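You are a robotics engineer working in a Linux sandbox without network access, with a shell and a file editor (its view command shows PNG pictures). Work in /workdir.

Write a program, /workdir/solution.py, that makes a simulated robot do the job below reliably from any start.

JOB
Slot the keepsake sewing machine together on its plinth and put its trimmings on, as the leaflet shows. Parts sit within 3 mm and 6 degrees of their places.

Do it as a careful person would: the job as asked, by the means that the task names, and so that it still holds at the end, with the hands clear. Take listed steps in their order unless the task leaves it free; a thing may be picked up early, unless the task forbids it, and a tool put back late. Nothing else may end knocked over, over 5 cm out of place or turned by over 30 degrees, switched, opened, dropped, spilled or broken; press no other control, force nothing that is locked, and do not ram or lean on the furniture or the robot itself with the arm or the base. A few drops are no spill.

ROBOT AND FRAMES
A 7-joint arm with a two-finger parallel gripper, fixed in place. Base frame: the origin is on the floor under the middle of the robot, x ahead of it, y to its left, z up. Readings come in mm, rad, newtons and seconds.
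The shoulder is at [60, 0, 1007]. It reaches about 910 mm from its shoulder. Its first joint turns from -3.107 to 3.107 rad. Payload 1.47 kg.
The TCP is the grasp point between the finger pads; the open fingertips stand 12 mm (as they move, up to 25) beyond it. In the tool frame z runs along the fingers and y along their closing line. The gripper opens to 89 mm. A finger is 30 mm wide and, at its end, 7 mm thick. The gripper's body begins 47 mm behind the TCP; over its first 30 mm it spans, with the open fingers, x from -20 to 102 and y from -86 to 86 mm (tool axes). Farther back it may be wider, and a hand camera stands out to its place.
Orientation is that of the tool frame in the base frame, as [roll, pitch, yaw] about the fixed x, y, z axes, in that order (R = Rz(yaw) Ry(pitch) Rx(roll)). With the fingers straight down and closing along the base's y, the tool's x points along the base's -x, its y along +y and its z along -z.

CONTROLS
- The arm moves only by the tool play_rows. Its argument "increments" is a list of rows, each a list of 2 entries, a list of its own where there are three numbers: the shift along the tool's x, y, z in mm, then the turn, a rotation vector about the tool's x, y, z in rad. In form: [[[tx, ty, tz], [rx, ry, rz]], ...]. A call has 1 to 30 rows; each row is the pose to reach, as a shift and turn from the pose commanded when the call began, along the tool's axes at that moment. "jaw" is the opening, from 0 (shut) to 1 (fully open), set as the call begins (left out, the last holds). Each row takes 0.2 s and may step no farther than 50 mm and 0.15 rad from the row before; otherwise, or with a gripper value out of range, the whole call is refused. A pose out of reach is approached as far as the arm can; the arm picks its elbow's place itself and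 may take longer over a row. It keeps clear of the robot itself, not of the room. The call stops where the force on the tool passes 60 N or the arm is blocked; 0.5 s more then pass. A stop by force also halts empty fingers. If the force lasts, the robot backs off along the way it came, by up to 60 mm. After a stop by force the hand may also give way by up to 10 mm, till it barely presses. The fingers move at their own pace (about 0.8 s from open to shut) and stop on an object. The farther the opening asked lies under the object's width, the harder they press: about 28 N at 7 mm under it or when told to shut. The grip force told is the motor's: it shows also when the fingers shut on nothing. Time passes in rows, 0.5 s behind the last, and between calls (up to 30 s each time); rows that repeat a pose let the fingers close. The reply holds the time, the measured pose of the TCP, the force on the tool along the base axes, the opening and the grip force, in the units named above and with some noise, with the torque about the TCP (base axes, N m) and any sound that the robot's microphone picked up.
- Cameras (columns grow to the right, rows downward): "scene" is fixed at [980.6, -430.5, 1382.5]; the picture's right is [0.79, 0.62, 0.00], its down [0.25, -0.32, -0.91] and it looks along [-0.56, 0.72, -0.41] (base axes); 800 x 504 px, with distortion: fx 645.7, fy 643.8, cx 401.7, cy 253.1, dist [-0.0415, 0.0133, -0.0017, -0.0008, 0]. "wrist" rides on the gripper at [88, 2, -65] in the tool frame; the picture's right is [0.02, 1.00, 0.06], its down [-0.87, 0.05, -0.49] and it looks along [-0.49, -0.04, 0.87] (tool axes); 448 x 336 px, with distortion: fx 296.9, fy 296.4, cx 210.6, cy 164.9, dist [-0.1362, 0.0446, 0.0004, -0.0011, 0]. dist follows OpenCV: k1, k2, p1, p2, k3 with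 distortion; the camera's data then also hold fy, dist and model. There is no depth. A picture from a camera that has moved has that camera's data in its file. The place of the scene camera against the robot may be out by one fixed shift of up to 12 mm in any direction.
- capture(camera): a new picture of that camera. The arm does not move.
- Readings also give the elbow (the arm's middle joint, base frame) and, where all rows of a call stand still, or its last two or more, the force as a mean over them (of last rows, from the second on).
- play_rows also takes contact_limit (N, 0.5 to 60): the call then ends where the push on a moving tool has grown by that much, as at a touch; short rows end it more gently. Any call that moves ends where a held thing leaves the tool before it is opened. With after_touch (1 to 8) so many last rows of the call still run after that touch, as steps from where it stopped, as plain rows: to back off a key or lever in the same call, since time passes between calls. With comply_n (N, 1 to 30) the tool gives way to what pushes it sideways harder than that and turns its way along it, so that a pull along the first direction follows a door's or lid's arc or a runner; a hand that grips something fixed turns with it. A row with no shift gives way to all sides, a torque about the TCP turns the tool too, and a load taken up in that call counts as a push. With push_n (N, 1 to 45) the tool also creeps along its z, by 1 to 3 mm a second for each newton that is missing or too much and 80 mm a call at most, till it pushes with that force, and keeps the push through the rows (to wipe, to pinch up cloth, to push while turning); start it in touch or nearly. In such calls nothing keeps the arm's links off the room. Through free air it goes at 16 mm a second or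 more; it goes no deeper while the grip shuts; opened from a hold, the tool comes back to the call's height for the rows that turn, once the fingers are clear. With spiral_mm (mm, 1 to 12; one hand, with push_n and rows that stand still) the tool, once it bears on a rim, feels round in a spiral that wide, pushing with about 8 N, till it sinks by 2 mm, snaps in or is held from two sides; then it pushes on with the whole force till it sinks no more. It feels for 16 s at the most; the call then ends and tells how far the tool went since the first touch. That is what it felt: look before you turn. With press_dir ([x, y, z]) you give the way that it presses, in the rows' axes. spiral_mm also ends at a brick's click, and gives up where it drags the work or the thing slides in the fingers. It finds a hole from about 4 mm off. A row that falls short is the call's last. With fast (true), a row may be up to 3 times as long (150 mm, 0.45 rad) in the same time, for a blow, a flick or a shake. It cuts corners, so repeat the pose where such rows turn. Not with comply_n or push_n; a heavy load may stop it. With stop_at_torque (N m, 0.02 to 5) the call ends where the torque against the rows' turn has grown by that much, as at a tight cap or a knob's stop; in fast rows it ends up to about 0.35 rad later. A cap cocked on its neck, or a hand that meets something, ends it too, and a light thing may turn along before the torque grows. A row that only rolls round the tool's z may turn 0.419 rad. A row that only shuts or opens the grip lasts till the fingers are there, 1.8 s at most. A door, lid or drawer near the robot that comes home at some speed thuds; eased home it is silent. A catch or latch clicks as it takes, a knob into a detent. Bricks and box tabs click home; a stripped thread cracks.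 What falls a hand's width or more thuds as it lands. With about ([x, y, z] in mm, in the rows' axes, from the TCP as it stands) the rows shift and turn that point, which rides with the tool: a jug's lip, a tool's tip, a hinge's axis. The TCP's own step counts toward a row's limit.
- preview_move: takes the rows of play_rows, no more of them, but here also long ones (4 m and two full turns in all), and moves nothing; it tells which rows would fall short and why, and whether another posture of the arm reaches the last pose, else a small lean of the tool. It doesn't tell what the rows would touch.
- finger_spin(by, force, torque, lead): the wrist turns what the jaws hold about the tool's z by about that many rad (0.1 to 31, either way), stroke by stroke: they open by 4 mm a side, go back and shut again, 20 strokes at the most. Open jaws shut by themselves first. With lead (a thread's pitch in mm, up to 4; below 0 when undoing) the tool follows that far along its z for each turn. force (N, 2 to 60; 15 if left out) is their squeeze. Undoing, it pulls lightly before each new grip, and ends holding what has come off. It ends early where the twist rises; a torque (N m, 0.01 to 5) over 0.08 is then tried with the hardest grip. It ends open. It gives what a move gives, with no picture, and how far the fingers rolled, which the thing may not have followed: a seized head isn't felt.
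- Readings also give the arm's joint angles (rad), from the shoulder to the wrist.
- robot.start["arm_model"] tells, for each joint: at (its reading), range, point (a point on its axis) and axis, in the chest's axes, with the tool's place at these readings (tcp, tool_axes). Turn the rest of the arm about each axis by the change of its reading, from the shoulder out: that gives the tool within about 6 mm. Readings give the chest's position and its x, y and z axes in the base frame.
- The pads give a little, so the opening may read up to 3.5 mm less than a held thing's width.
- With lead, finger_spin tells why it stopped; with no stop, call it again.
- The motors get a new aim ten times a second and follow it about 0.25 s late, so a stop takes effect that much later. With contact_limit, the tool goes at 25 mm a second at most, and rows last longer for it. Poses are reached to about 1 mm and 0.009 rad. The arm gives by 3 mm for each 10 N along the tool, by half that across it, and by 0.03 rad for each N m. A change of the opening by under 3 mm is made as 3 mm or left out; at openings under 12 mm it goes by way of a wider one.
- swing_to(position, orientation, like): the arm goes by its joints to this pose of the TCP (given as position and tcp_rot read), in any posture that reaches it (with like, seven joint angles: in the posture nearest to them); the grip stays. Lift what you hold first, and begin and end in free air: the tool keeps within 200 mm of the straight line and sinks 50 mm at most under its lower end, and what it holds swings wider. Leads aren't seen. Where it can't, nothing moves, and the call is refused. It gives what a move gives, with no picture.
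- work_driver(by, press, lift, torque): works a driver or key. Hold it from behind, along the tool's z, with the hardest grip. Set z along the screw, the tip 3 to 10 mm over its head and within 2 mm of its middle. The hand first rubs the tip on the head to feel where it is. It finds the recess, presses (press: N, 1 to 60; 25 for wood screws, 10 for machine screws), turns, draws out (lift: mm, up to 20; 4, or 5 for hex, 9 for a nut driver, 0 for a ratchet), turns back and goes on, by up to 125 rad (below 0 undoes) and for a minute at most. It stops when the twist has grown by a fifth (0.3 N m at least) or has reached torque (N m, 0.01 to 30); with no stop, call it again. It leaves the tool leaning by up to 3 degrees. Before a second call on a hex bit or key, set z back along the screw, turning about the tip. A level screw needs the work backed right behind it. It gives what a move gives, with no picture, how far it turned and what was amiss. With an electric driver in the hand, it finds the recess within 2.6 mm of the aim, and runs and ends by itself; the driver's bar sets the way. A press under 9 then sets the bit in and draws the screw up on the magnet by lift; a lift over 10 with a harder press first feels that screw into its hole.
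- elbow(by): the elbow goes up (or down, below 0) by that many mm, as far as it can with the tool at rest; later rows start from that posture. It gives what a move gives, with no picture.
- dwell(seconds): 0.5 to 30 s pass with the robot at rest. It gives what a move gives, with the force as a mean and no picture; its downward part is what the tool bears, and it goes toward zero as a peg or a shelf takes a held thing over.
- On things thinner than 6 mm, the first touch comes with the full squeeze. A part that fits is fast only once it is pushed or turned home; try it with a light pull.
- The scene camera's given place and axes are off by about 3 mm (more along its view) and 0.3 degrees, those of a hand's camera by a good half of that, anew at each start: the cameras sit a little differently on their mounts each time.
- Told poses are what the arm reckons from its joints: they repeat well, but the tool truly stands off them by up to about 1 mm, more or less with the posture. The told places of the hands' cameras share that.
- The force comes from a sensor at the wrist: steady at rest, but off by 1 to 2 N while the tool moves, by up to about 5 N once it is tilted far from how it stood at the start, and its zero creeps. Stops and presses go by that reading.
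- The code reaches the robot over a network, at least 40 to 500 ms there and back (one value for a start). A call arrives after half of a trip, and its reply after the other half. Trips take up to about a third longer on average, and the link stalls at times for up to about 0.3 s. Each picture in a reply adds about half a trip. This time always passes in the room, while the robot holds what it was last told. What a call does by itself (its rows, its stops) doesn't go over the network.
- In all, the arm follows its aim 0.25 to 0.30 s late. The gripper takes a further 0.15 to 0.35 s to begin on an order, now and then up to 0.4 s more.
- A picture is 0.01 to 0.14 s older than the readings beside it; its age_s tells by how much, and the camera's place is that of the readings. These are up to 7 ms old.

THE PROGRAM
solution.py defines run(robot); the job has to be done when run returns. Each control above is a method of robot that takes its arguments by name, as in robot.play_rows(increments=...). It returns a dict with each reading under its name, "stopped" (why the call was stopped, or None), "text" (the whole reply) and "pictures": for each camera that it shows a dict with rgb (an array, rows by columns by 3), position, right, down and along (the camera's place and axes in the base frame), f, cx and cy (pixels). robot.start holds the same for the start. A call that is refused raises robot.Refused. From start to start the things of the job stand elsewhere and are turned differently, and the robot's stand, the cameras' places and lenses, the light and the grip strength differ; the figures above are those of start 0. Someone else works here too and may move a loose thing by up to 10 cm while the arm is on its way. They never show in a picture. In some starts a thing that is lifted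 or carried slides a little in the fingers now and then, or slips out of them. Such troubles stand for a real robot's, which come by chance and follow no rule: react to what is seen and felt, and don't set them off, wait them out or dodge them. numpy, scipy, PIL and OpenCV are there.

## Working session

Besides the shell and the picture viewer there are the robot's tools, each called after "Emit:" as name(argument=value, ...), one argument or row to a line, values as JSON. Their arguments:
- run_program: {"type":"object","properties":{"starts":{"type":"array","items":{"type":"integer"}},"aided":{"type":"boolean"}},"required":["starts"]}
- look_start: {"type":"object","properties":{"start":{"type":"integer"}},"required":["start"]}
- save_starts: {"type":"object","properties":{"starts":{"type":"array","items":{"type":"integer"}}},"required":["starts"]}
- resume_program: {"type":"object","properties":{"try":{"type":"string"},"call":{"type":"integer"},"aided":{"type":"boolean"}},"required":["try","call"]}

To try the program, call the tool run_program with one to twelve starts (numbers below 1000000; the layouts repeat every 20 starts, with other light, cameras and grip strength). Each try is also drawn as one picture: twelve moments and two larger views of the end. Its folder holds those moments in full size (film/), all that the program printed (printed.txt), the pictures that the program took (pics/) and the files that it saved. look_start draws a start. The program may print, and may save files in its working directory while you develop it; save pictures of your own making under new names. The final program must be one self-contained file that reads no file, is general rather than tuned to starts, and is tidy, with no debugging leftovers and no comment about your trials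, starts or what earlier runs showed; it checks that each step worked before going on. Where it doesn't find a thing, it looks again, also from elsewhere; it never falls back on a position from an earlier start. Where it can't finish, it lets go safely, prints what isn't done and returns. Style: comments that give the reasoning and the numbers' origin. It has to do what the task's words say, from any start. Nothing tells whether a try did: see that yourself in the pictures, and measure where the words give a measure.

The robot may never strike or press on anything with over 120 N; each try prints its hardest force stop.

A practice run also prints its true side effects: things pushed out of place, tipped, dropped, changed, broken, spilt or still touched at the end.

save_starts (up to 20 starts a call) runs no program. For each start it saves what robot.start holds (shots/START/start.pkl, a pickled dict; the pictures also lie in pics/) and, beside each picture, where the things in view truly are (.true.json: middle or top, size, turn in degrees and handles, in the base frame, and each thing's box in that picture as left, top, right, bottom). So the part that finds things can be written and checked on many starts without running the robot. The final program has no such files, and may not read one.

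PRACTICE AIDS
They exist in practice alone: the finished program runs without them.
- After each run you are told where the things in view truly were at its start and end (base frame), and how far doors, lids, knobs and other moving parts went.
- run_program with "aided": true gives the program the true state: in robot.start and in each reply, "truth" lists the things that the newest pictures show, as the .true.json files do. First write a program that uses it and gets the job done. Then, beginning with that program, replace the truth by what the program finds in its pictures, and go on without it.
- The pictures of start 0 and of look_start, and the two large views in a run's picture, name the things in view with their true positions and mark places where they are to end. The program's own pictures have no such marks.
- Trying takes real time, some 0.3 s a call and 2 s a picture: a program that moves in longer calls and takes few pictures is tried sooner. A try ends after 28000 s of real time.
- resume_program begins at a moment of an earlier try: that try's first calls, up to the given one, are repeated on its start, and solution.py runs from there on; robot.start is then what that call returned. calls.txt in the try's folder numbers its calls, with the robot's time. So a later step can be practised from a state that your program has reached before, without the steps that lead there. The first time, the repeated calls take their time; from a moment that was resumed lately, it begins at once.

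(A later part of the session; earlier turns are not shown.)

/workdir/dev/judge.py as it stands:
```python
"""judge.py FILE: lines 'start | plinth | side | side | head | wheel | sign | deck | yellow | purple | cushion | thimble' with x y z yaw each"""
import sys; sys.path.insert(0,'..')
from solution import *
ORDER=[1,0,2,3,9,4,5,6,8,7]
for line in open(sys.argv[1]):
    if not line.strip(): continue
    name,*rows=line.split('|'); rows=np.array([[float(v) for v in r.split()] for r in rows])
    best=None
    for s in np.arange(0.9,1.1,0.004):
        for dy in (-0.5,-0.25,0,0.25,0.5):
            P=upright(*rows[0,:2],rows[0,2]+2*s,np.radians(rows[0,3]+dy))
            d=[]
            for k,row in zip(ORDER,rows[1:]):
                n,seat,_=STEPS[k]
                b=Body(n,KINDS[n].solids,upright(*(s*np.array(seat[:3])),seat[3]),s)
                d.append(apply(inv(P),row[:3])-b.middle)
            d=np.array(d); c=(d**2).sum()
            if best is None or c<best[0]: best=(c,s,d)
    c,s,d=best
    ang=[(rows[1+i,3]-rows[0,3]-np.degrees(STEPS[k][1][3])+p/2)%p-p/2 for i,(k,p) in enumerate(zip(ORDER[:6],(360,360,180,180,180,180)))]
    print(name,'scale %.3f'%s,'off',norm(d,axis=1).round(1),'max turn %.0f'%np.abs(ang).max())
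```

View /workdir/runs/055_start221/film.png

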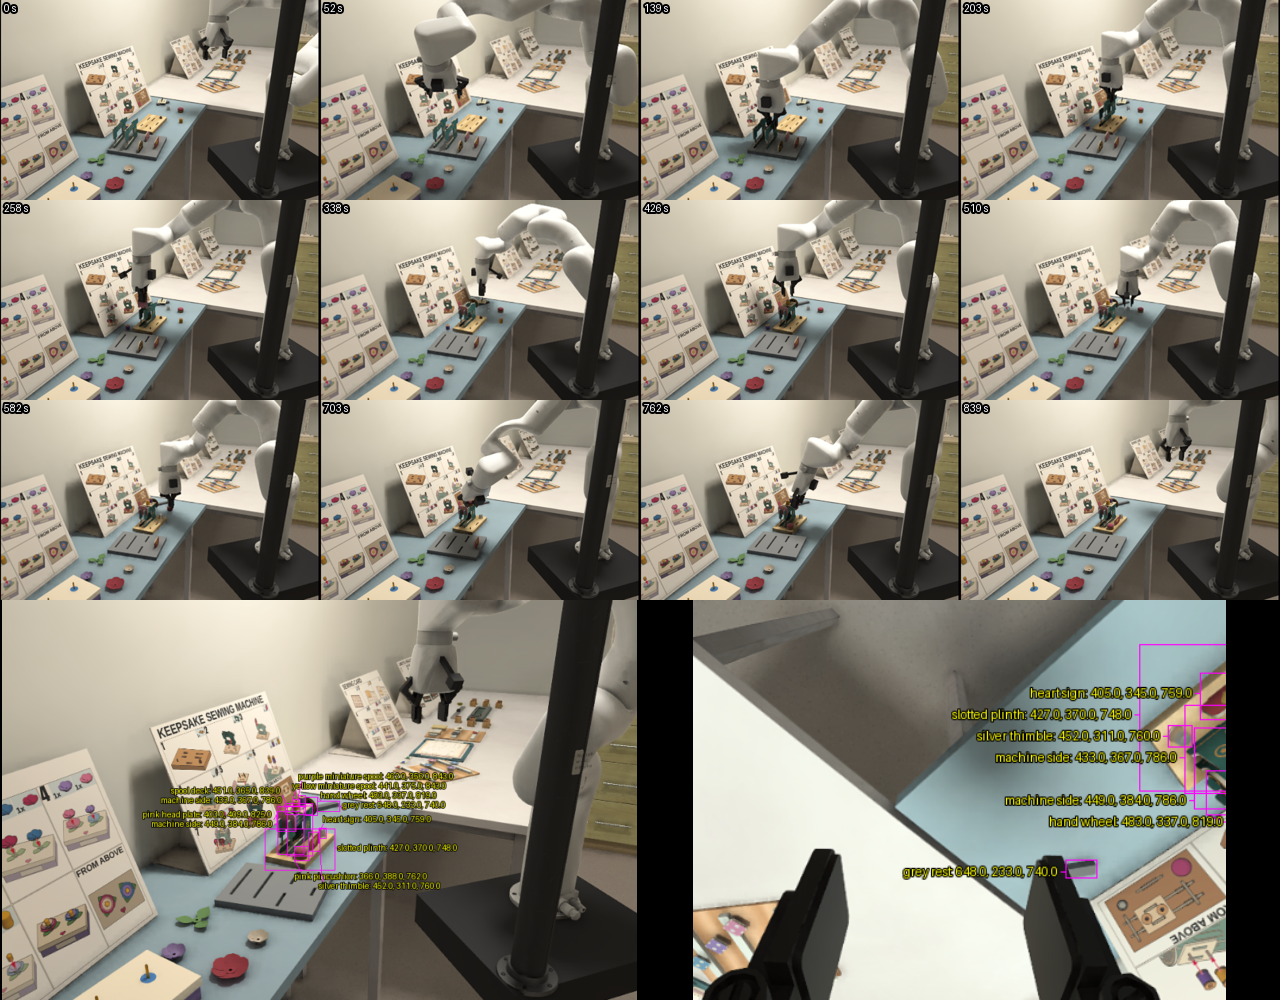

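Emit:
run_program(
  starts=[224,225,226,227,228,229,230,231],
)

```text
start 224: the program ran to its end; ended at 780 s after 377 calls; force stops 0; side effects: none; picture: runs/056_start224/film.png
truly, at the start (base frame, mm): slotted plinth middle [397.0, 411.0, 745.0], turned 135.0 degrees; machine side middle [177.0, 572.0, 783.0], turned -7.0 degrees; machine side middle [171.0, 525.0, 783.0], turned -7.0 degrees; pink head plate middle [118.0, 482.0, 755.0], turned 173.0 degrees; hand wheel middle [198.0, 472.0, 758.0], turned 173.0 degrees; heart sign middle [153.0, 428.0, 756.0], turned 173.0 degrees; spool deck middle [393.0, 199.0, 742.0], turned -39.0 degrees; yellow miniature spool middle [416.0, 290.0, 742.0], turned -35.0 degrees; purple miniature spool middle [248.0, 282.0, 742.0], turned -45.0 degrees; pink pincushion middle [292.0, 339.0, 744.0], turned -157.0 degrees; silver thimble middle [326.0, 284.0, 742.0], turned 57.0 degrees
truly, at the end (base frame, mm): slotted plinth middle [396.0, 412.0, 745.0], turned 135.0 degrees; machine side middle [390.0, 416.0, 783.0], turned 135.0 degrees; machine side middle [374.0, 400.0, 783.0], turned 135.0 degrees; pink head plate middle [416.0, 373.0, 821.0], turned 45.0 degrees; hand wheel middle [342.0, 447.0, 814.0], turned -135.0 degrees; heart sign middle [418.0, 435.0, 756.0], turned -45.0 degrees; spool deck middle [372.0, 418.0, 834.0], turned -45.0 degrees; yellow miniature spool middle [381.0, 408.0, 838.0], turned 14.0 degrees; purple miniature spool middle [362.0, 428.0, 838.0], turned -22.0 degrees; pink pincushion middle [454.0, 392.0, 759.0], turned 5.0 degrees; silver thimble middle [374.0, 471.0, 757.0], turned 146.0 degrees

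start 225: the program ran to its end; ended at 953 s after 466 calls; force stops 0; side effects: none; picture: runs/056_start225/film.png
truly, at the start (base frame, mm): slotted plinth middle [554.0, 261.0, 762.0], turned -103.0 degrees; machine side middle [482.0, 458.0, 799.0], turned -43.0 degrees; machine side middle [450.0, 424.0, 799.0], turned -43.0 degrees; pink head plate middle [382.0, 421.0, 772.0], turned 137.0 degrees; hand wheel middle [440.0, 366.0, 775.0], turned 137.0 degrees; heart sign middle [378.0, 357.0, 772.0], turned 137.0 degrees; spool deck middle [618.0, 9.0, 759.0], turned 43.0 degrees; yellow miniature spool middle [690.0, 271.0, 759.0], turned 173.0 degrees; purple miniature spool middle [543.0, 98.0, 759.0], turned 22.0 degrees; pink pincushion middle [585.0, 76.0, 761.0], turned -36.0 degrees; silver thimble middle [668.0, 137.0, 758.0], turned -168.0 degrees; grey rest middle [753.0, 127.0, 756.0], turned -55.0 degrees
truly, at the end (base frame, mm): slotted plinth middle [555.0, 261.0, 762.0], turned -103.0 degrees; machine side middle [555.0, 254.0, 799.0], turned -103.0 degrees; machine side middle [577.0, 249.0, 799.0], turned -103.0 degrees; pink head plate middle [577.0, 300.0, 837.0], turned 167.0 degrees; hand wheel middle [554.0, 197.0, 831.0], turned 167.0 degrees; heart sign middle [524.0, 268.0, 772.0], turned -103.0 degrees; spool deck middle [563.0, 238.0, 850.0], turned 77.0 degrees; yellow miniature spool middle [566.0, 252.0, 854.0], turned 174.0 degrees; purple miniature spool middle [560.0, 225.0, 854.0], turned 23.0 degrees; pink pincushion middle [542.0, 321.0, 776.0], turned -63.0 degrees; silver thimble middle [517.0, 212.0, 773.0], turned -58.0 degrees; grey rest middle [753.0, 127.0, 756.0], turned -55.0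 degrees
Looking again: stopped in row 15: the held thing left the tool; the commanded pose is now the measured one.
Looking again: the fingers met something beside the thimble.

start 226: the program ran to its end; ended at 603 s after 341 calls; force stops 0; side effects: none; picture: runs/056_start226/film.png
truly, at the start (base frame, mm): slotted plinth middle [487.0, 507.0, 761.0], turned -53.0 degrees; machine side middle [375.0, 675.0, 800.0], turned -31.0 degrees; machine side middle [350.0, 633.0, 800.0], turned -31.0 degrees; pink head plate middle [281.0, 614.0, 771.0], turned 149.0 degrees; hand wheel middle [353.0, 572.0, 774.0], turned 149.0 degrees; heart sign middle [291.0, 548.0, 772.0], turned 149.0 degrees; spool deck middle [432.0, 340.0, 758.0], turned 34.0 degrees; yellow miniature spool middle [538.0, 408.0, 758.0], turned 25.0 degrees; purple miniature spool middle [524.0, 304.0, 758.0], turned -47.0 degrees; pink pincushion middle [384.0, 396.0, 760.0], turned -38.0 degrees; silver thimble middle [596.0, 254.0, 757.0], turned -94.0 degrees; grey rest middle [618.0, 345.0, 755.0], turned -61.0 degrees; keepsake leaflet middle [623.0, 593.0, 892.0], turned -49.0 degrees; grey parts stand middle [330.0, 613.0, 755.0], turned -31.0 degrees
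truly, at the end (base frame, mm): slotted plinth middle [487.0, 509.0, 761.0], turned -52.0 degrees; machine side middle [493.0, 505.0, 800.0], turned -52.0 degrees; machine side middle [511.0, 519.0, 800.0], turned -52.0 degrees; pink head plate middle [470.0, 552.0, 839.0], turned -142.0 degrees; hand wheel middle [537.0, 466.0, 832.0], turned -142.0 degrees; heart sign middle [461.0, 488.0, 772.0], turned 128.0 degrees; spool deck middle [511.0, 500.0, 853.0], turned -53.0 degrees; yellow miniature spool middle [502.0, 512.0, 857.0], turned 22.0 degrees; purple miniature spool middle [520.0, 488.0, 857.0], turned -46.0 degrees; pink pincushion middle [429.0, 538.0, 775.0], turned -75.0 degrees; silver thimble middle [500.0, 446.0, 773.0], turned -155.0 degrees; grey rest middle [618.0, 345.0, 755.0], turned -61.0 degrees; keepsake leaflet middle [623.0, 593.0, 892.0], turned -49.0 degrees; grey parts stand middle [330.0, 613.0, 755.0], turned -31.0 degrees

start 227: the program ran to its end; ended at 750 s after 442 calls; force stops 0; side effects: none; picture: runs/056_start227/film.png
truly, at the start (base frame, mm): slotted plinth middle [544.0, 398.0, 754.0], turned -52.0 degrees; machine side middle [382.0, 543.0, 792.0], turned -53.0 degrees; machine side middle [344.0, 515.0, 792.0], turned -53.0 degrees; pink head plate middle [274.0, 524.0, 764.0], turned 127.0 degrees; hand wheel middle [323.0, 457.0, 767.0], turned 127.0 degrees; heart sign middle [258.0, 459.0, 765.0], turned 127.0 degrees; spool deck middle [716.0, 220.0, 751.0], turned 24.0 degrees; yellow miniature spool middle [614.0, 261.0, 751.0], turned -129.0 degrees; purple miniature spool middle [421.0, 319.0, 751.0], turned 119.0 degrees; pink pincushion middle [680.0, 321.0, 753.0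], turned 138.0 degrees; silver thimble middle [338.0, 376.0, 750.0], turned 114.0 degrees; grey parts stand middle [318.0, 504.0, 748.0], turned -53.0 degrees; small cream petal ring middle [172.0, 578.0, 748.0], turned 24.0 degrees; leaf spray middle [271.0, 664.0, 747.0], turned -45.0 degrees
truly, at the end (base frame, mm): slotted plinth middle [543.0, 398.0, 754.0], turned -52.0 degrees; machine side middle [549.0, 394.0, 792.0], turned -52.0 degrees; machine side middle [567.0, 408.0, 792.0], turned -52.0 degrees; pink head plate middle [527.0, 441.0, 831.0], turned 38.0 degrees; hand wheel middle [593.0, 356.0, 825.0], turned 38.0 degrees; heart sign middle [518.0, 378.0, 765.0], turned -52.0 degrees; spool deck middle [567.0, 390.0, 845.0], turned 128.0 degrees; yellow miniature spool middle [558.0, 402.0, 848.0], turned 179.0 degrees; purple miniature spool middle [576.0, 378.0, 848.0], turned 96.0 degrees; pink pincushion middle [487.0, 427.0, 768.0], turned 100.0 degrees; silver thimble middle [557.0, 336.0, 766.0], turned 33.0 degrees; grey parts stand middle [318.0, 504.0, 748.0], turned -53.0 degrees; small cream petal ring middle [172.0, 578.0, 748.0], turned 24.0 degrees; leaf spray middle [271.0, 664.0, 747.0], turned -45.0 degrees
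Looking again: stopped in row 10: the held thing left the tool; the commanded pose is now the measured one.
Looking again: stopped in row 12: the held thing left the tool; the commanded pose is now the measured one.

start 228: the program ran to its end; ended at 628 s after 356 calls; force stops 0; side effects: none; picture: runs/056_start228/film.png
truly, at the start (base frame, mm): slotted plinth middle [552.0, 349.0, 749.0], turned -53.0 degrees; machine side middle [484.0, 532.0, 789.0], turned -65.0 degrees; machine side middle [440.0, 511.0, 789.0], turned -65.0 degrees; pink head plate middle [371.0, 535.0, 760.0], turned 115.0 degrees; hand wheel middle [407.0, 458.0, 763.0], turned 115.0 degrees; heart sign middle [343.0, 473.0, 761.0], turned 115.0 degrees; spool deck middle [704.0, 150.0, 746.0], turned 159.0 degrees; yellow miniature spool middle [648.0, 105.0, 746.0], turned -46.0 degrees; purple miniature spool middle [842.0, 262.0, 746.0], turned 131.0 degrees; pink pincushion middle [509.0, 186.0, 749.0], turned 8.0 degrees; silver thimble middle [409.0, 309.0, 746.0], turned 2.0 degrees; grey parts stand middle [412.0, 506.0, 743.0], turned -65.0 degrees; keepsake leaflet middle [708.0, 458.0, 878.0], turned -53.0 degrees; small cream petal ring middle [250.0, 576.0, 744.0], turned 18.0 degrees
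truly, at the end (base frame, mm): slotted plinth middle [552.0, 349.0, 749.0], turned -53.0 degrees; machine side middle [558.0, 345.0, 789.0], turned -53.0 degrees; machine side middle [577.0, 359.0, 789.0], turned -53.0 degrees; pink head plate middle [536.0, 393.0, 829.0], turned -143.0 degrees; hand wheel middle [603.0, 305.0, 822.0], turned 37.0 degrees; heart sign middle [526.0, 329.0, 761.0], turned -53.0 degrees; spool deck middle [576.0, 340.0, 843.0], turned 127.0 degrees; yellow miniature spool middle [568.0, 352.0, 846.0], turned -90.0 degrees; purple miniature spool middle [585.0, 328.0, 846.0], turned -176.0 degrees; pink pincushion middle [494.0, 379.0, 764.0], turned -13.0 degrees; silver thimble middle [566.0, 286.0, 762.0], turned 114.0 degrees; grey parts stand middle [412.0, 506.0, 743.0], turned -65.0 degrees; keepsake leaflet middle [708.0, 458.0, 878.0], turned -53.0 degrees; small cream petal ring middle [250.0, 576.0, 744.0], turned 18.0 degrees

start 229: the program ran to its end; ended at 568 s after 338 calls; force stops 0; side effects: none; picture: runs/056_start229/film.png
truly, at the start (base frame, mm): slotted plinth middle [168.0, 495.0, 746.0], turned -124.0 degrees; machine side middle [22.0, 591.0, 785.0], turned -19.0 degrees; machine side middle [7.0, 545.0, 785.0], turned -19.0 degrees; pink head plate middle [-56.0, 513.0, 757.0], turned 161.0 degrees; hand wheel middle [22.0, 486.0, 760.0], turned 161.0 degrees; heart sign middle [-33.0, 451.0, 757.0], turned 161.0 degrees; spool deck middle [382.0, 310.0, 743.0], turned 26.0 degrees; yellow miniature spool middle [354.0, 378.0, 743.0], turned -135.0 degrees; purple miniature spool middle [107.0, 345.0, 743.0], turned -9.0 degrees; pink pincushion middle [269.0, 453.0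, 745.0], turned -131.0 degrees; silver thimble middle [279.0, 351.0, 743.0], turned 173.0 degrees; grey parts stand middle [-8.0, 522.0, 740.0], turned -19.0 degrees; small cream petal ring middle [-166.0, 567.0, 741.0], turned 38.0 degrees; keepsake leaflet middle [311.0, 618.0, 878.0], turned -30.0 degrees; leaf spray middle [-92.0, 675.0, 738.0], turned -31.0 degrees; large red petal ring middle [-239.0, 611.0, 741.0], turned -8.0 degrees
truly, at the end (base frame, mm): slotted plinth middle [169.0, 495.0, 746.0], turned -124.0 degrees; machine side middle [166.0, 488.0, 785.0], turned -124.0 degrees; machine side middle [185.0, 475.0, 785.0], turned -124.0 degrees; pink head plate middle [204.0, 524.0, 824.0], turned 146.0 degrees; hand wheel middle [144.0, 434.0, 817.0], turned 146.0 degrees; heart sign middle [141.0, 514.0, 757.0], turned -124.0 degrees; spool deck middle [168.0, 470.0, 838.0], turned 56.0 degrees; yellow miniature spool middle [176.0, 482.0, 842.0], turned -177.0 degrees; purple miniature spool middle [159.0, 458.0, 842.0], turned -75.0 degrees; pink pincushion middle [178.0, 558.0, 761.0], turned -38.0 degrees; silver thimble middle [114.0, 463.0, 758.0], turned 100.0 degrees; grey parts stand middle [-8.0, 521.0, 740.0], turned -21.0 degrees; small cream petal ring middle [-166.0, 567.0, 741.0], turned 38.0 degrees; keepsake leaflet middle [311.0, 618.0, 878.0], turned -30.0 degrees; leaf spray middle [-92.0, 675.0, 738.0], turned -31.0 degrees; large red petal ring middle [-239.0, 611.0, 741.0], turned -8.0 degrees

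start 230: the program ran to its end; ended at 567 s after 350 calls; force stops 0; side effects: none; picture: runs/056_start230/film.png
truly, at the start (base frame, mm): slotted plinth middle [500.0, 293.0, 755.0], turned -28.0 degrees; machine side middle [404.0, 534.0, 794.0], turned -54.0 degrees; machine side middle [365.0, 505.0, 794.0], turned -54.0 degrees; pink head plate middle [294.0, 514.0, 765.0], turned 126.0 degrees; hand wheel middle [344.0, 447.0, 768.0], turned 126.0 degrees; heart sign middle [278.0, 450.0, 766.0], turned 126.0 degrees; spool deck middle [348.0, 308.0, 752.0], turned -13.0 degrees; yellow miniature spool middle [735.0, 231.0, 752.0], turned 77.0 degrees; purple miniature spool middle [400.0, 209.0, 752.0], turned -101.0 degrees; pink pincushion middle [557.0, 362.0, 754.0], turned 144.0 degrees; silver thimble middle [510.0, 187.0, 751.0], turned 124.0 degrees; grey rest middle [596.0, 161.0, 747.0], turned -4.0 degrees; keepsake leaflet middle [640.0, 457.0, 881.0], turned -56.0 degrees; grey parts stand middle [339.0, 494.0, 749.0], turned -54.0 degrees
truly, at the end (base frame, mm): slotted plinth middle [499.0, 294.0, 755.0], turned -28.0 degrees; machine side middle [506.0, 293.0, 794.0], turned -28.0 degrees; machine side middle [517.0, 314.0, 794.0], turned -28.0 degrees; pink head plate middle [466.0, 327.0, 833.0], turned 62.0 degrees; hand wheel middle [563.0, 276.0, 827.0], turned 62.0 degrees; heart sign middle [484.0, 265.0, 766.0], turned 152.0 degrees; spool deck middle [525.0, 296.0, 847.0], turned -28.0 degrees; yellow miniature spool middle [511.0, 303.0, 851.0], turned -5.0 degrees; purple miniature spool middle [538.0, 289.0, 851.0], turned -117.0 degrees; pink pincushion middle [436.0, 297.0, 770.0],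 turned -114.0 degrees; silver thimble middle [538.0, 243.0, 767.0], turned -161.0 degrees; grey rest middle [596.0, 161.0, 747.0], turned -4.0 degrees; keepsake leaflet middle [640.0, 457.0, 881.0], turned -56.0 degrees; grey parts stand middle [338.0, 494.0, 749.0], turned -54.0 degrees

start 231: the program ran to its end; ended at 619 s after 357 calls; force stops 0; side effects: none; picture: runs/056_start231/film.png
truly, at the start (base frame, mm): slotted plinth middle [434.0, 332.0, 758.0], turned 130.0 degrees; machine side middle [307.0, 517.0, 797.0], turned -39.0 degrees; machine side middle [277.0, 480.0, 797.0], turned -39.0 degrees; pink head plate middle [271.0, 419.0, 769.0], turned -39.0 degrees; hand wheel middle [207.0, 471.0, 772.0], turned -39.0 degrees; heart sign middle [208.0, 405.0, 769.0], turned 141.0 degrees; spool deck middle [478.0, 164.0, 755.0], turned 77.0 degrees; yellow miniature spool middle [303.0, 264.0, 755.0], turned -22.0 degrees; purple miniature spool middle [396.0, 147.0, 755.0], turned 52.0 degrees; pink pincushion middle [631.0, 208.0, 757.0], turned 33.0 degrees; silver thimble middle [380.0, 230.0, 755.0], turned 54.0 degrees; grey parts stand middle [255.0, 463.0, 752.0], turned -39.0 degrees; keepsake leaflet middle [518.0, 474.0, 892.0], turned -47.0 degrees; small cream petal ring middle [101.0, 588.0, 753.0], turned 17.0 degrees; leaf spray middle [209.0, 662.0, 751.0], turned -52.0 degrees
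truly, at the end (base frame, mm): slotted plinth middle [435.0, 332.0, 758.0], turned 130.0 degrees; machine side middle [429.0, 336.0, 797.0], turned 130.0 degrees; machine side middle [412.0, 321.0, 797.0], turned 130.0 degrees; pink head plate middle [453.0, 289.0, 836.0], turned -140.0 degrees; hand wheel middle [384.0, 373.0, 829.0], turned 40.0 degrees; heart sign middle [460.0, 352.0, 769.0], turned -50.0 degrees; spool deck middle [412.0, 340.0, 849.0], turned 129.0 degrees; yellow miniature spool middle [421.0, 328.0, 853.0], turned -50.0 degrees; purple miniature spool middle [402.0, 351.0, 853.0], turned 33.0 degrees; pink pincushion middle [493.0, 305.0, 773.0], turned 36.0 degrees; silver thimble middle [420.0, 393.0, 770.0], turned -34.0 degrees; grey parts stand middle [255.0, 463.0, 752.0], turned -39.0 degrees; keepsake leaflet middle [518.0, 474.0, 892.0], turned -47.0 degrees; small cream petal ring middle [101.0, 588.0, 753.0], turned 17.0 degrees; leaf spray middle [209.0, 662.0, 751.0], turned -52.0 degrees
```

```bash
cd /workdir/dev; cat > e056.txt <<'EOF'
224|396 412 745 135|390 416 783 135|374 400 783 135|416 373 821 45|342 447 814 -135|418 435 756 -45|372 418 834 -45|381 408 838 0|362 428 838 0|454 392 759 0|374 471 757 0
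225|555 261 762 -103|555 254 799 -103|577 249 799 -103|577 300 837 167|554 197 831 167|524 268 772 -103|563 238 850 77|566 252 854 0|560 225 854 0|542 321 776 0|517 212 773 0
226|487 509 761 -52|493 505 800 -52|511 519 800 -52|470 552 839 -142|537 466 832 -142|461 488 772 128|511 500 853 -53|502 512 857 0|520 488 857 0|429 538 775 0|500 446 773 0
227|543 398 754 -52|549 394 792 -52|567 408 792 -52|527 441 831 38|593 356 825 38|518 378 765 -52|567 390 845 128|558 402 848 0|576 378 848 0|487 427 768 0|557 336 766 0
228|552 349 749 -53|558 345 789 -53|577 359 789 -53|536 393 829 -143|603 305 822 37|526 329 761 -53|576 340 843 127|568 352 846 0|585 328 846 0|494 379 764 0|566 286 762 0
229|169 495 746 -124|166 488 785 -124|185 475 785 -124|204 524 824 146|144 434 817 146|141 514 757 -124|168 470 838 56|176 482 842 0|159 458 842 0|178 558 761 0|114 463 758 0
230|499 294 755 -28|506 293 794 -28|517 314 794 -28|466 327 833 62|563 276 827 62|484 265 766 152|525 296 847 -28|511 303 851 0|538 289 851 0|436 297 770 0|538 243 767 0
231|435 332 758 130|429 336 797 130|412 321 797 130|453 289 836 -140|384 373 829 40|460 352 769 -50|412 340 849 129|421 328 853 0|402 351 853 0|493 305 773 0|420 393 770 0
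EOF
python3 judge.py e056.txt; cmp /workdir/solution.py final_055.py && echo same; wc -l /workdir/solution.py
```

```text
224 scale 0.936 off [0.7 0.6 1.4 0.5 0.7 0.7 1.3 0.9 1.4 1.2] max turn 0
225 scale 0.928 off [0.7 0.7 0.3 0.6 0.7 0.3 0.3 0.4 0.6 0.8] max turn 0
226 scale 0.968 off [0.4 0.2 0.8 0.7 0.9 0.5 0.2 1.1 1.6 1.2] max turn 1
227 scale 0.952 off [0.7 0.7 0.6 0.6 0.5 0.9 1.1 1.  1.1 0.6] max turn 0
228 scale 0.984 off [0.4 0.5 0.6 0.3 1.  0.5 1.  0.5 0.7 1. ] max turn 0
229 scale 0.964 off [0.9 1.  1.1 0.4 1.1 0.5 0.7 1.2 1.3 0.6] max turn 0
230 scale 0.968 off [0.5 0.9 0.5 0.5 0.4 0.8 0.4 1.1 1.1 0.2] max turn 0
231 scale 0.960 off [0.3 0.6 0.5 0.3 0.8 0.9 0.9 0.2 0.7 1. ] max turn 1
same
2038 /workdir/solution.py
```

```bash
cd /workdir; ls; ls src dev | head -150
```

```text
dbg.txt
dev
pics
runs
shots
solution.py
src
start0
dev:
a.py
aided1.py
base0.py
build.sh
cal.pkl
cal1.py
cal2.py
cal3.py
col1.py
col2.py
col3.py
col4.py
col5.py
crop.py
drop.py
e035.txt
e055.txt
e056.txt
e1.py
e_.py
ed.py
final.py
final_024.py
final_035.py
final_055.py
find1.py
fit1.py
harness.py
hold0.py
hold1.py
hold2.py
hold3.py
holds.py
id2.py
judge.py
lay.py
leaf.py
leaf2.py
lf1.py
lf2.py
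lf3.py
lib.py
mem.py
mkresume.py
mont.py
nb.py
o0.txt
o1.txt
odd.sh
over1.py
p1.py
p2.py
p3.py
p4.py
p5.py
p6.py
pecks.sh
plans.py
post.py
q1.py
reach1.py
rect.py
red.py
rest1.py
resume.py
rival.py
s106.py
s106b.py
s108.py
s210.py
s211.py
s214.py
s214b.py
s57.py
shape1.py
sit1.py
sit2.py
sp8.py
sp9.py
src_034
src_prewrap
sum1.py
surv1.py
surv2.py
surv3.py
surv4.py
surv5.py
swap.py
swap2.py
t136.py
t138.py
t146.py
t146b.py
t146c.py
t_crush.py
t_deck.py
t_deck0.py
t_elbow.py
t_feel.py
t_peck.py
t_push.py
th1.py
th2.py
th3.py
tm1.py
tm2.py
v1.py
v2.py
wrap.py

src:
10_geometry.py
20_kit.py
25_sight.py
27_search.py
30_arm.py
40_bench.py
50_job.py
```

```bash
cd /workdir; ls runs | tail -20; ls runs/056_start227 runs/056_start227/film 2>/dev/null | head -40; for s in 221 225 227 220; do echo "== $s"; cat runs/05[56]_start$s/printed.txt; done; echo; grep -n -i -E "open\(|pickle|truth|imwrite|\.save|debug|todo|start [0-9]|run [0-9]|trial|layout" solution.py | head -20; grep -n "^import\|^from" solution.py
```

```text
051_start94
052_start214
053_start214
054_start214
055_start216
055_start217
055_start218
055_start219
055_start220
055_start221
055_start222
055_start223
056_start224
056_start225
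056_start226
056_start227
056_start228
056_start229
056_start230
056_start231
runs/056_start227:
calls.txt
film
film.png
pics
printed.txt
solution.py

runs/056_start227/film:
00_0s.png
01_71s.png
02_129s.png
03_175s.png
04_280s.png
05_349s.png
06_467s.png
07_532s.png
08_582s.png
09_635s.png
10_680s.png
11_750s.png
== 221
Looking again: stopped in row 19: the held thing left the tool; the commanded pose is now the measured one.
== 225
Looking again: stopped in row 15: the held thing left the tool; the commanded pose is now the measured one.
Looking again: the fingers met something beside the thimble.
== 227
Looking again: stopped in row 10: the held thing left the tool; the commanded pose is now the measured one.
Looking again: stopped in row 12: the held thing left the tool; the commanded pose is now the measured one.
== 220
Looking again: the spool deck is not where it was.

8:import copy
9:import itertools
10:from collections import namedtuple
11:from contextlib import suppress
12:from functools import lru_cache
14:import cv2
15:import numpy as np
16:from scipy import ndimage
17:from scipy.spatial.transform import Rotation
```

View /workdir/runs/056_start227/film.png

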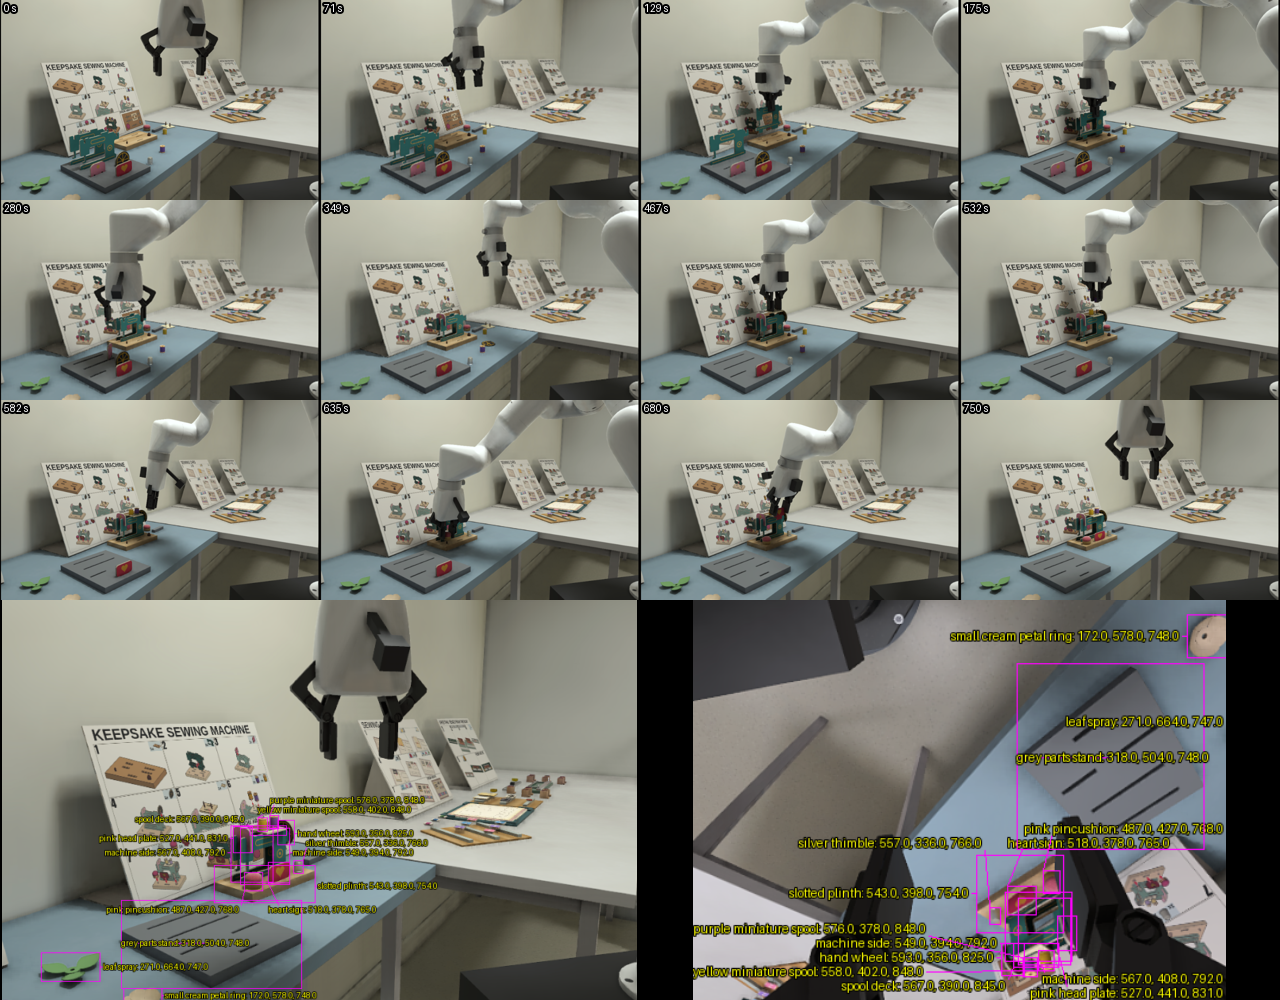

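```bash
cd /workdir; for d in runs/055_* runs/056_*; do cmp -s $d/solution.py solution.py && echo -n "same " || echo -n "DIFF:$d "; done; echo
```

```text
same same same same same same same same same same same same same same same same 
```

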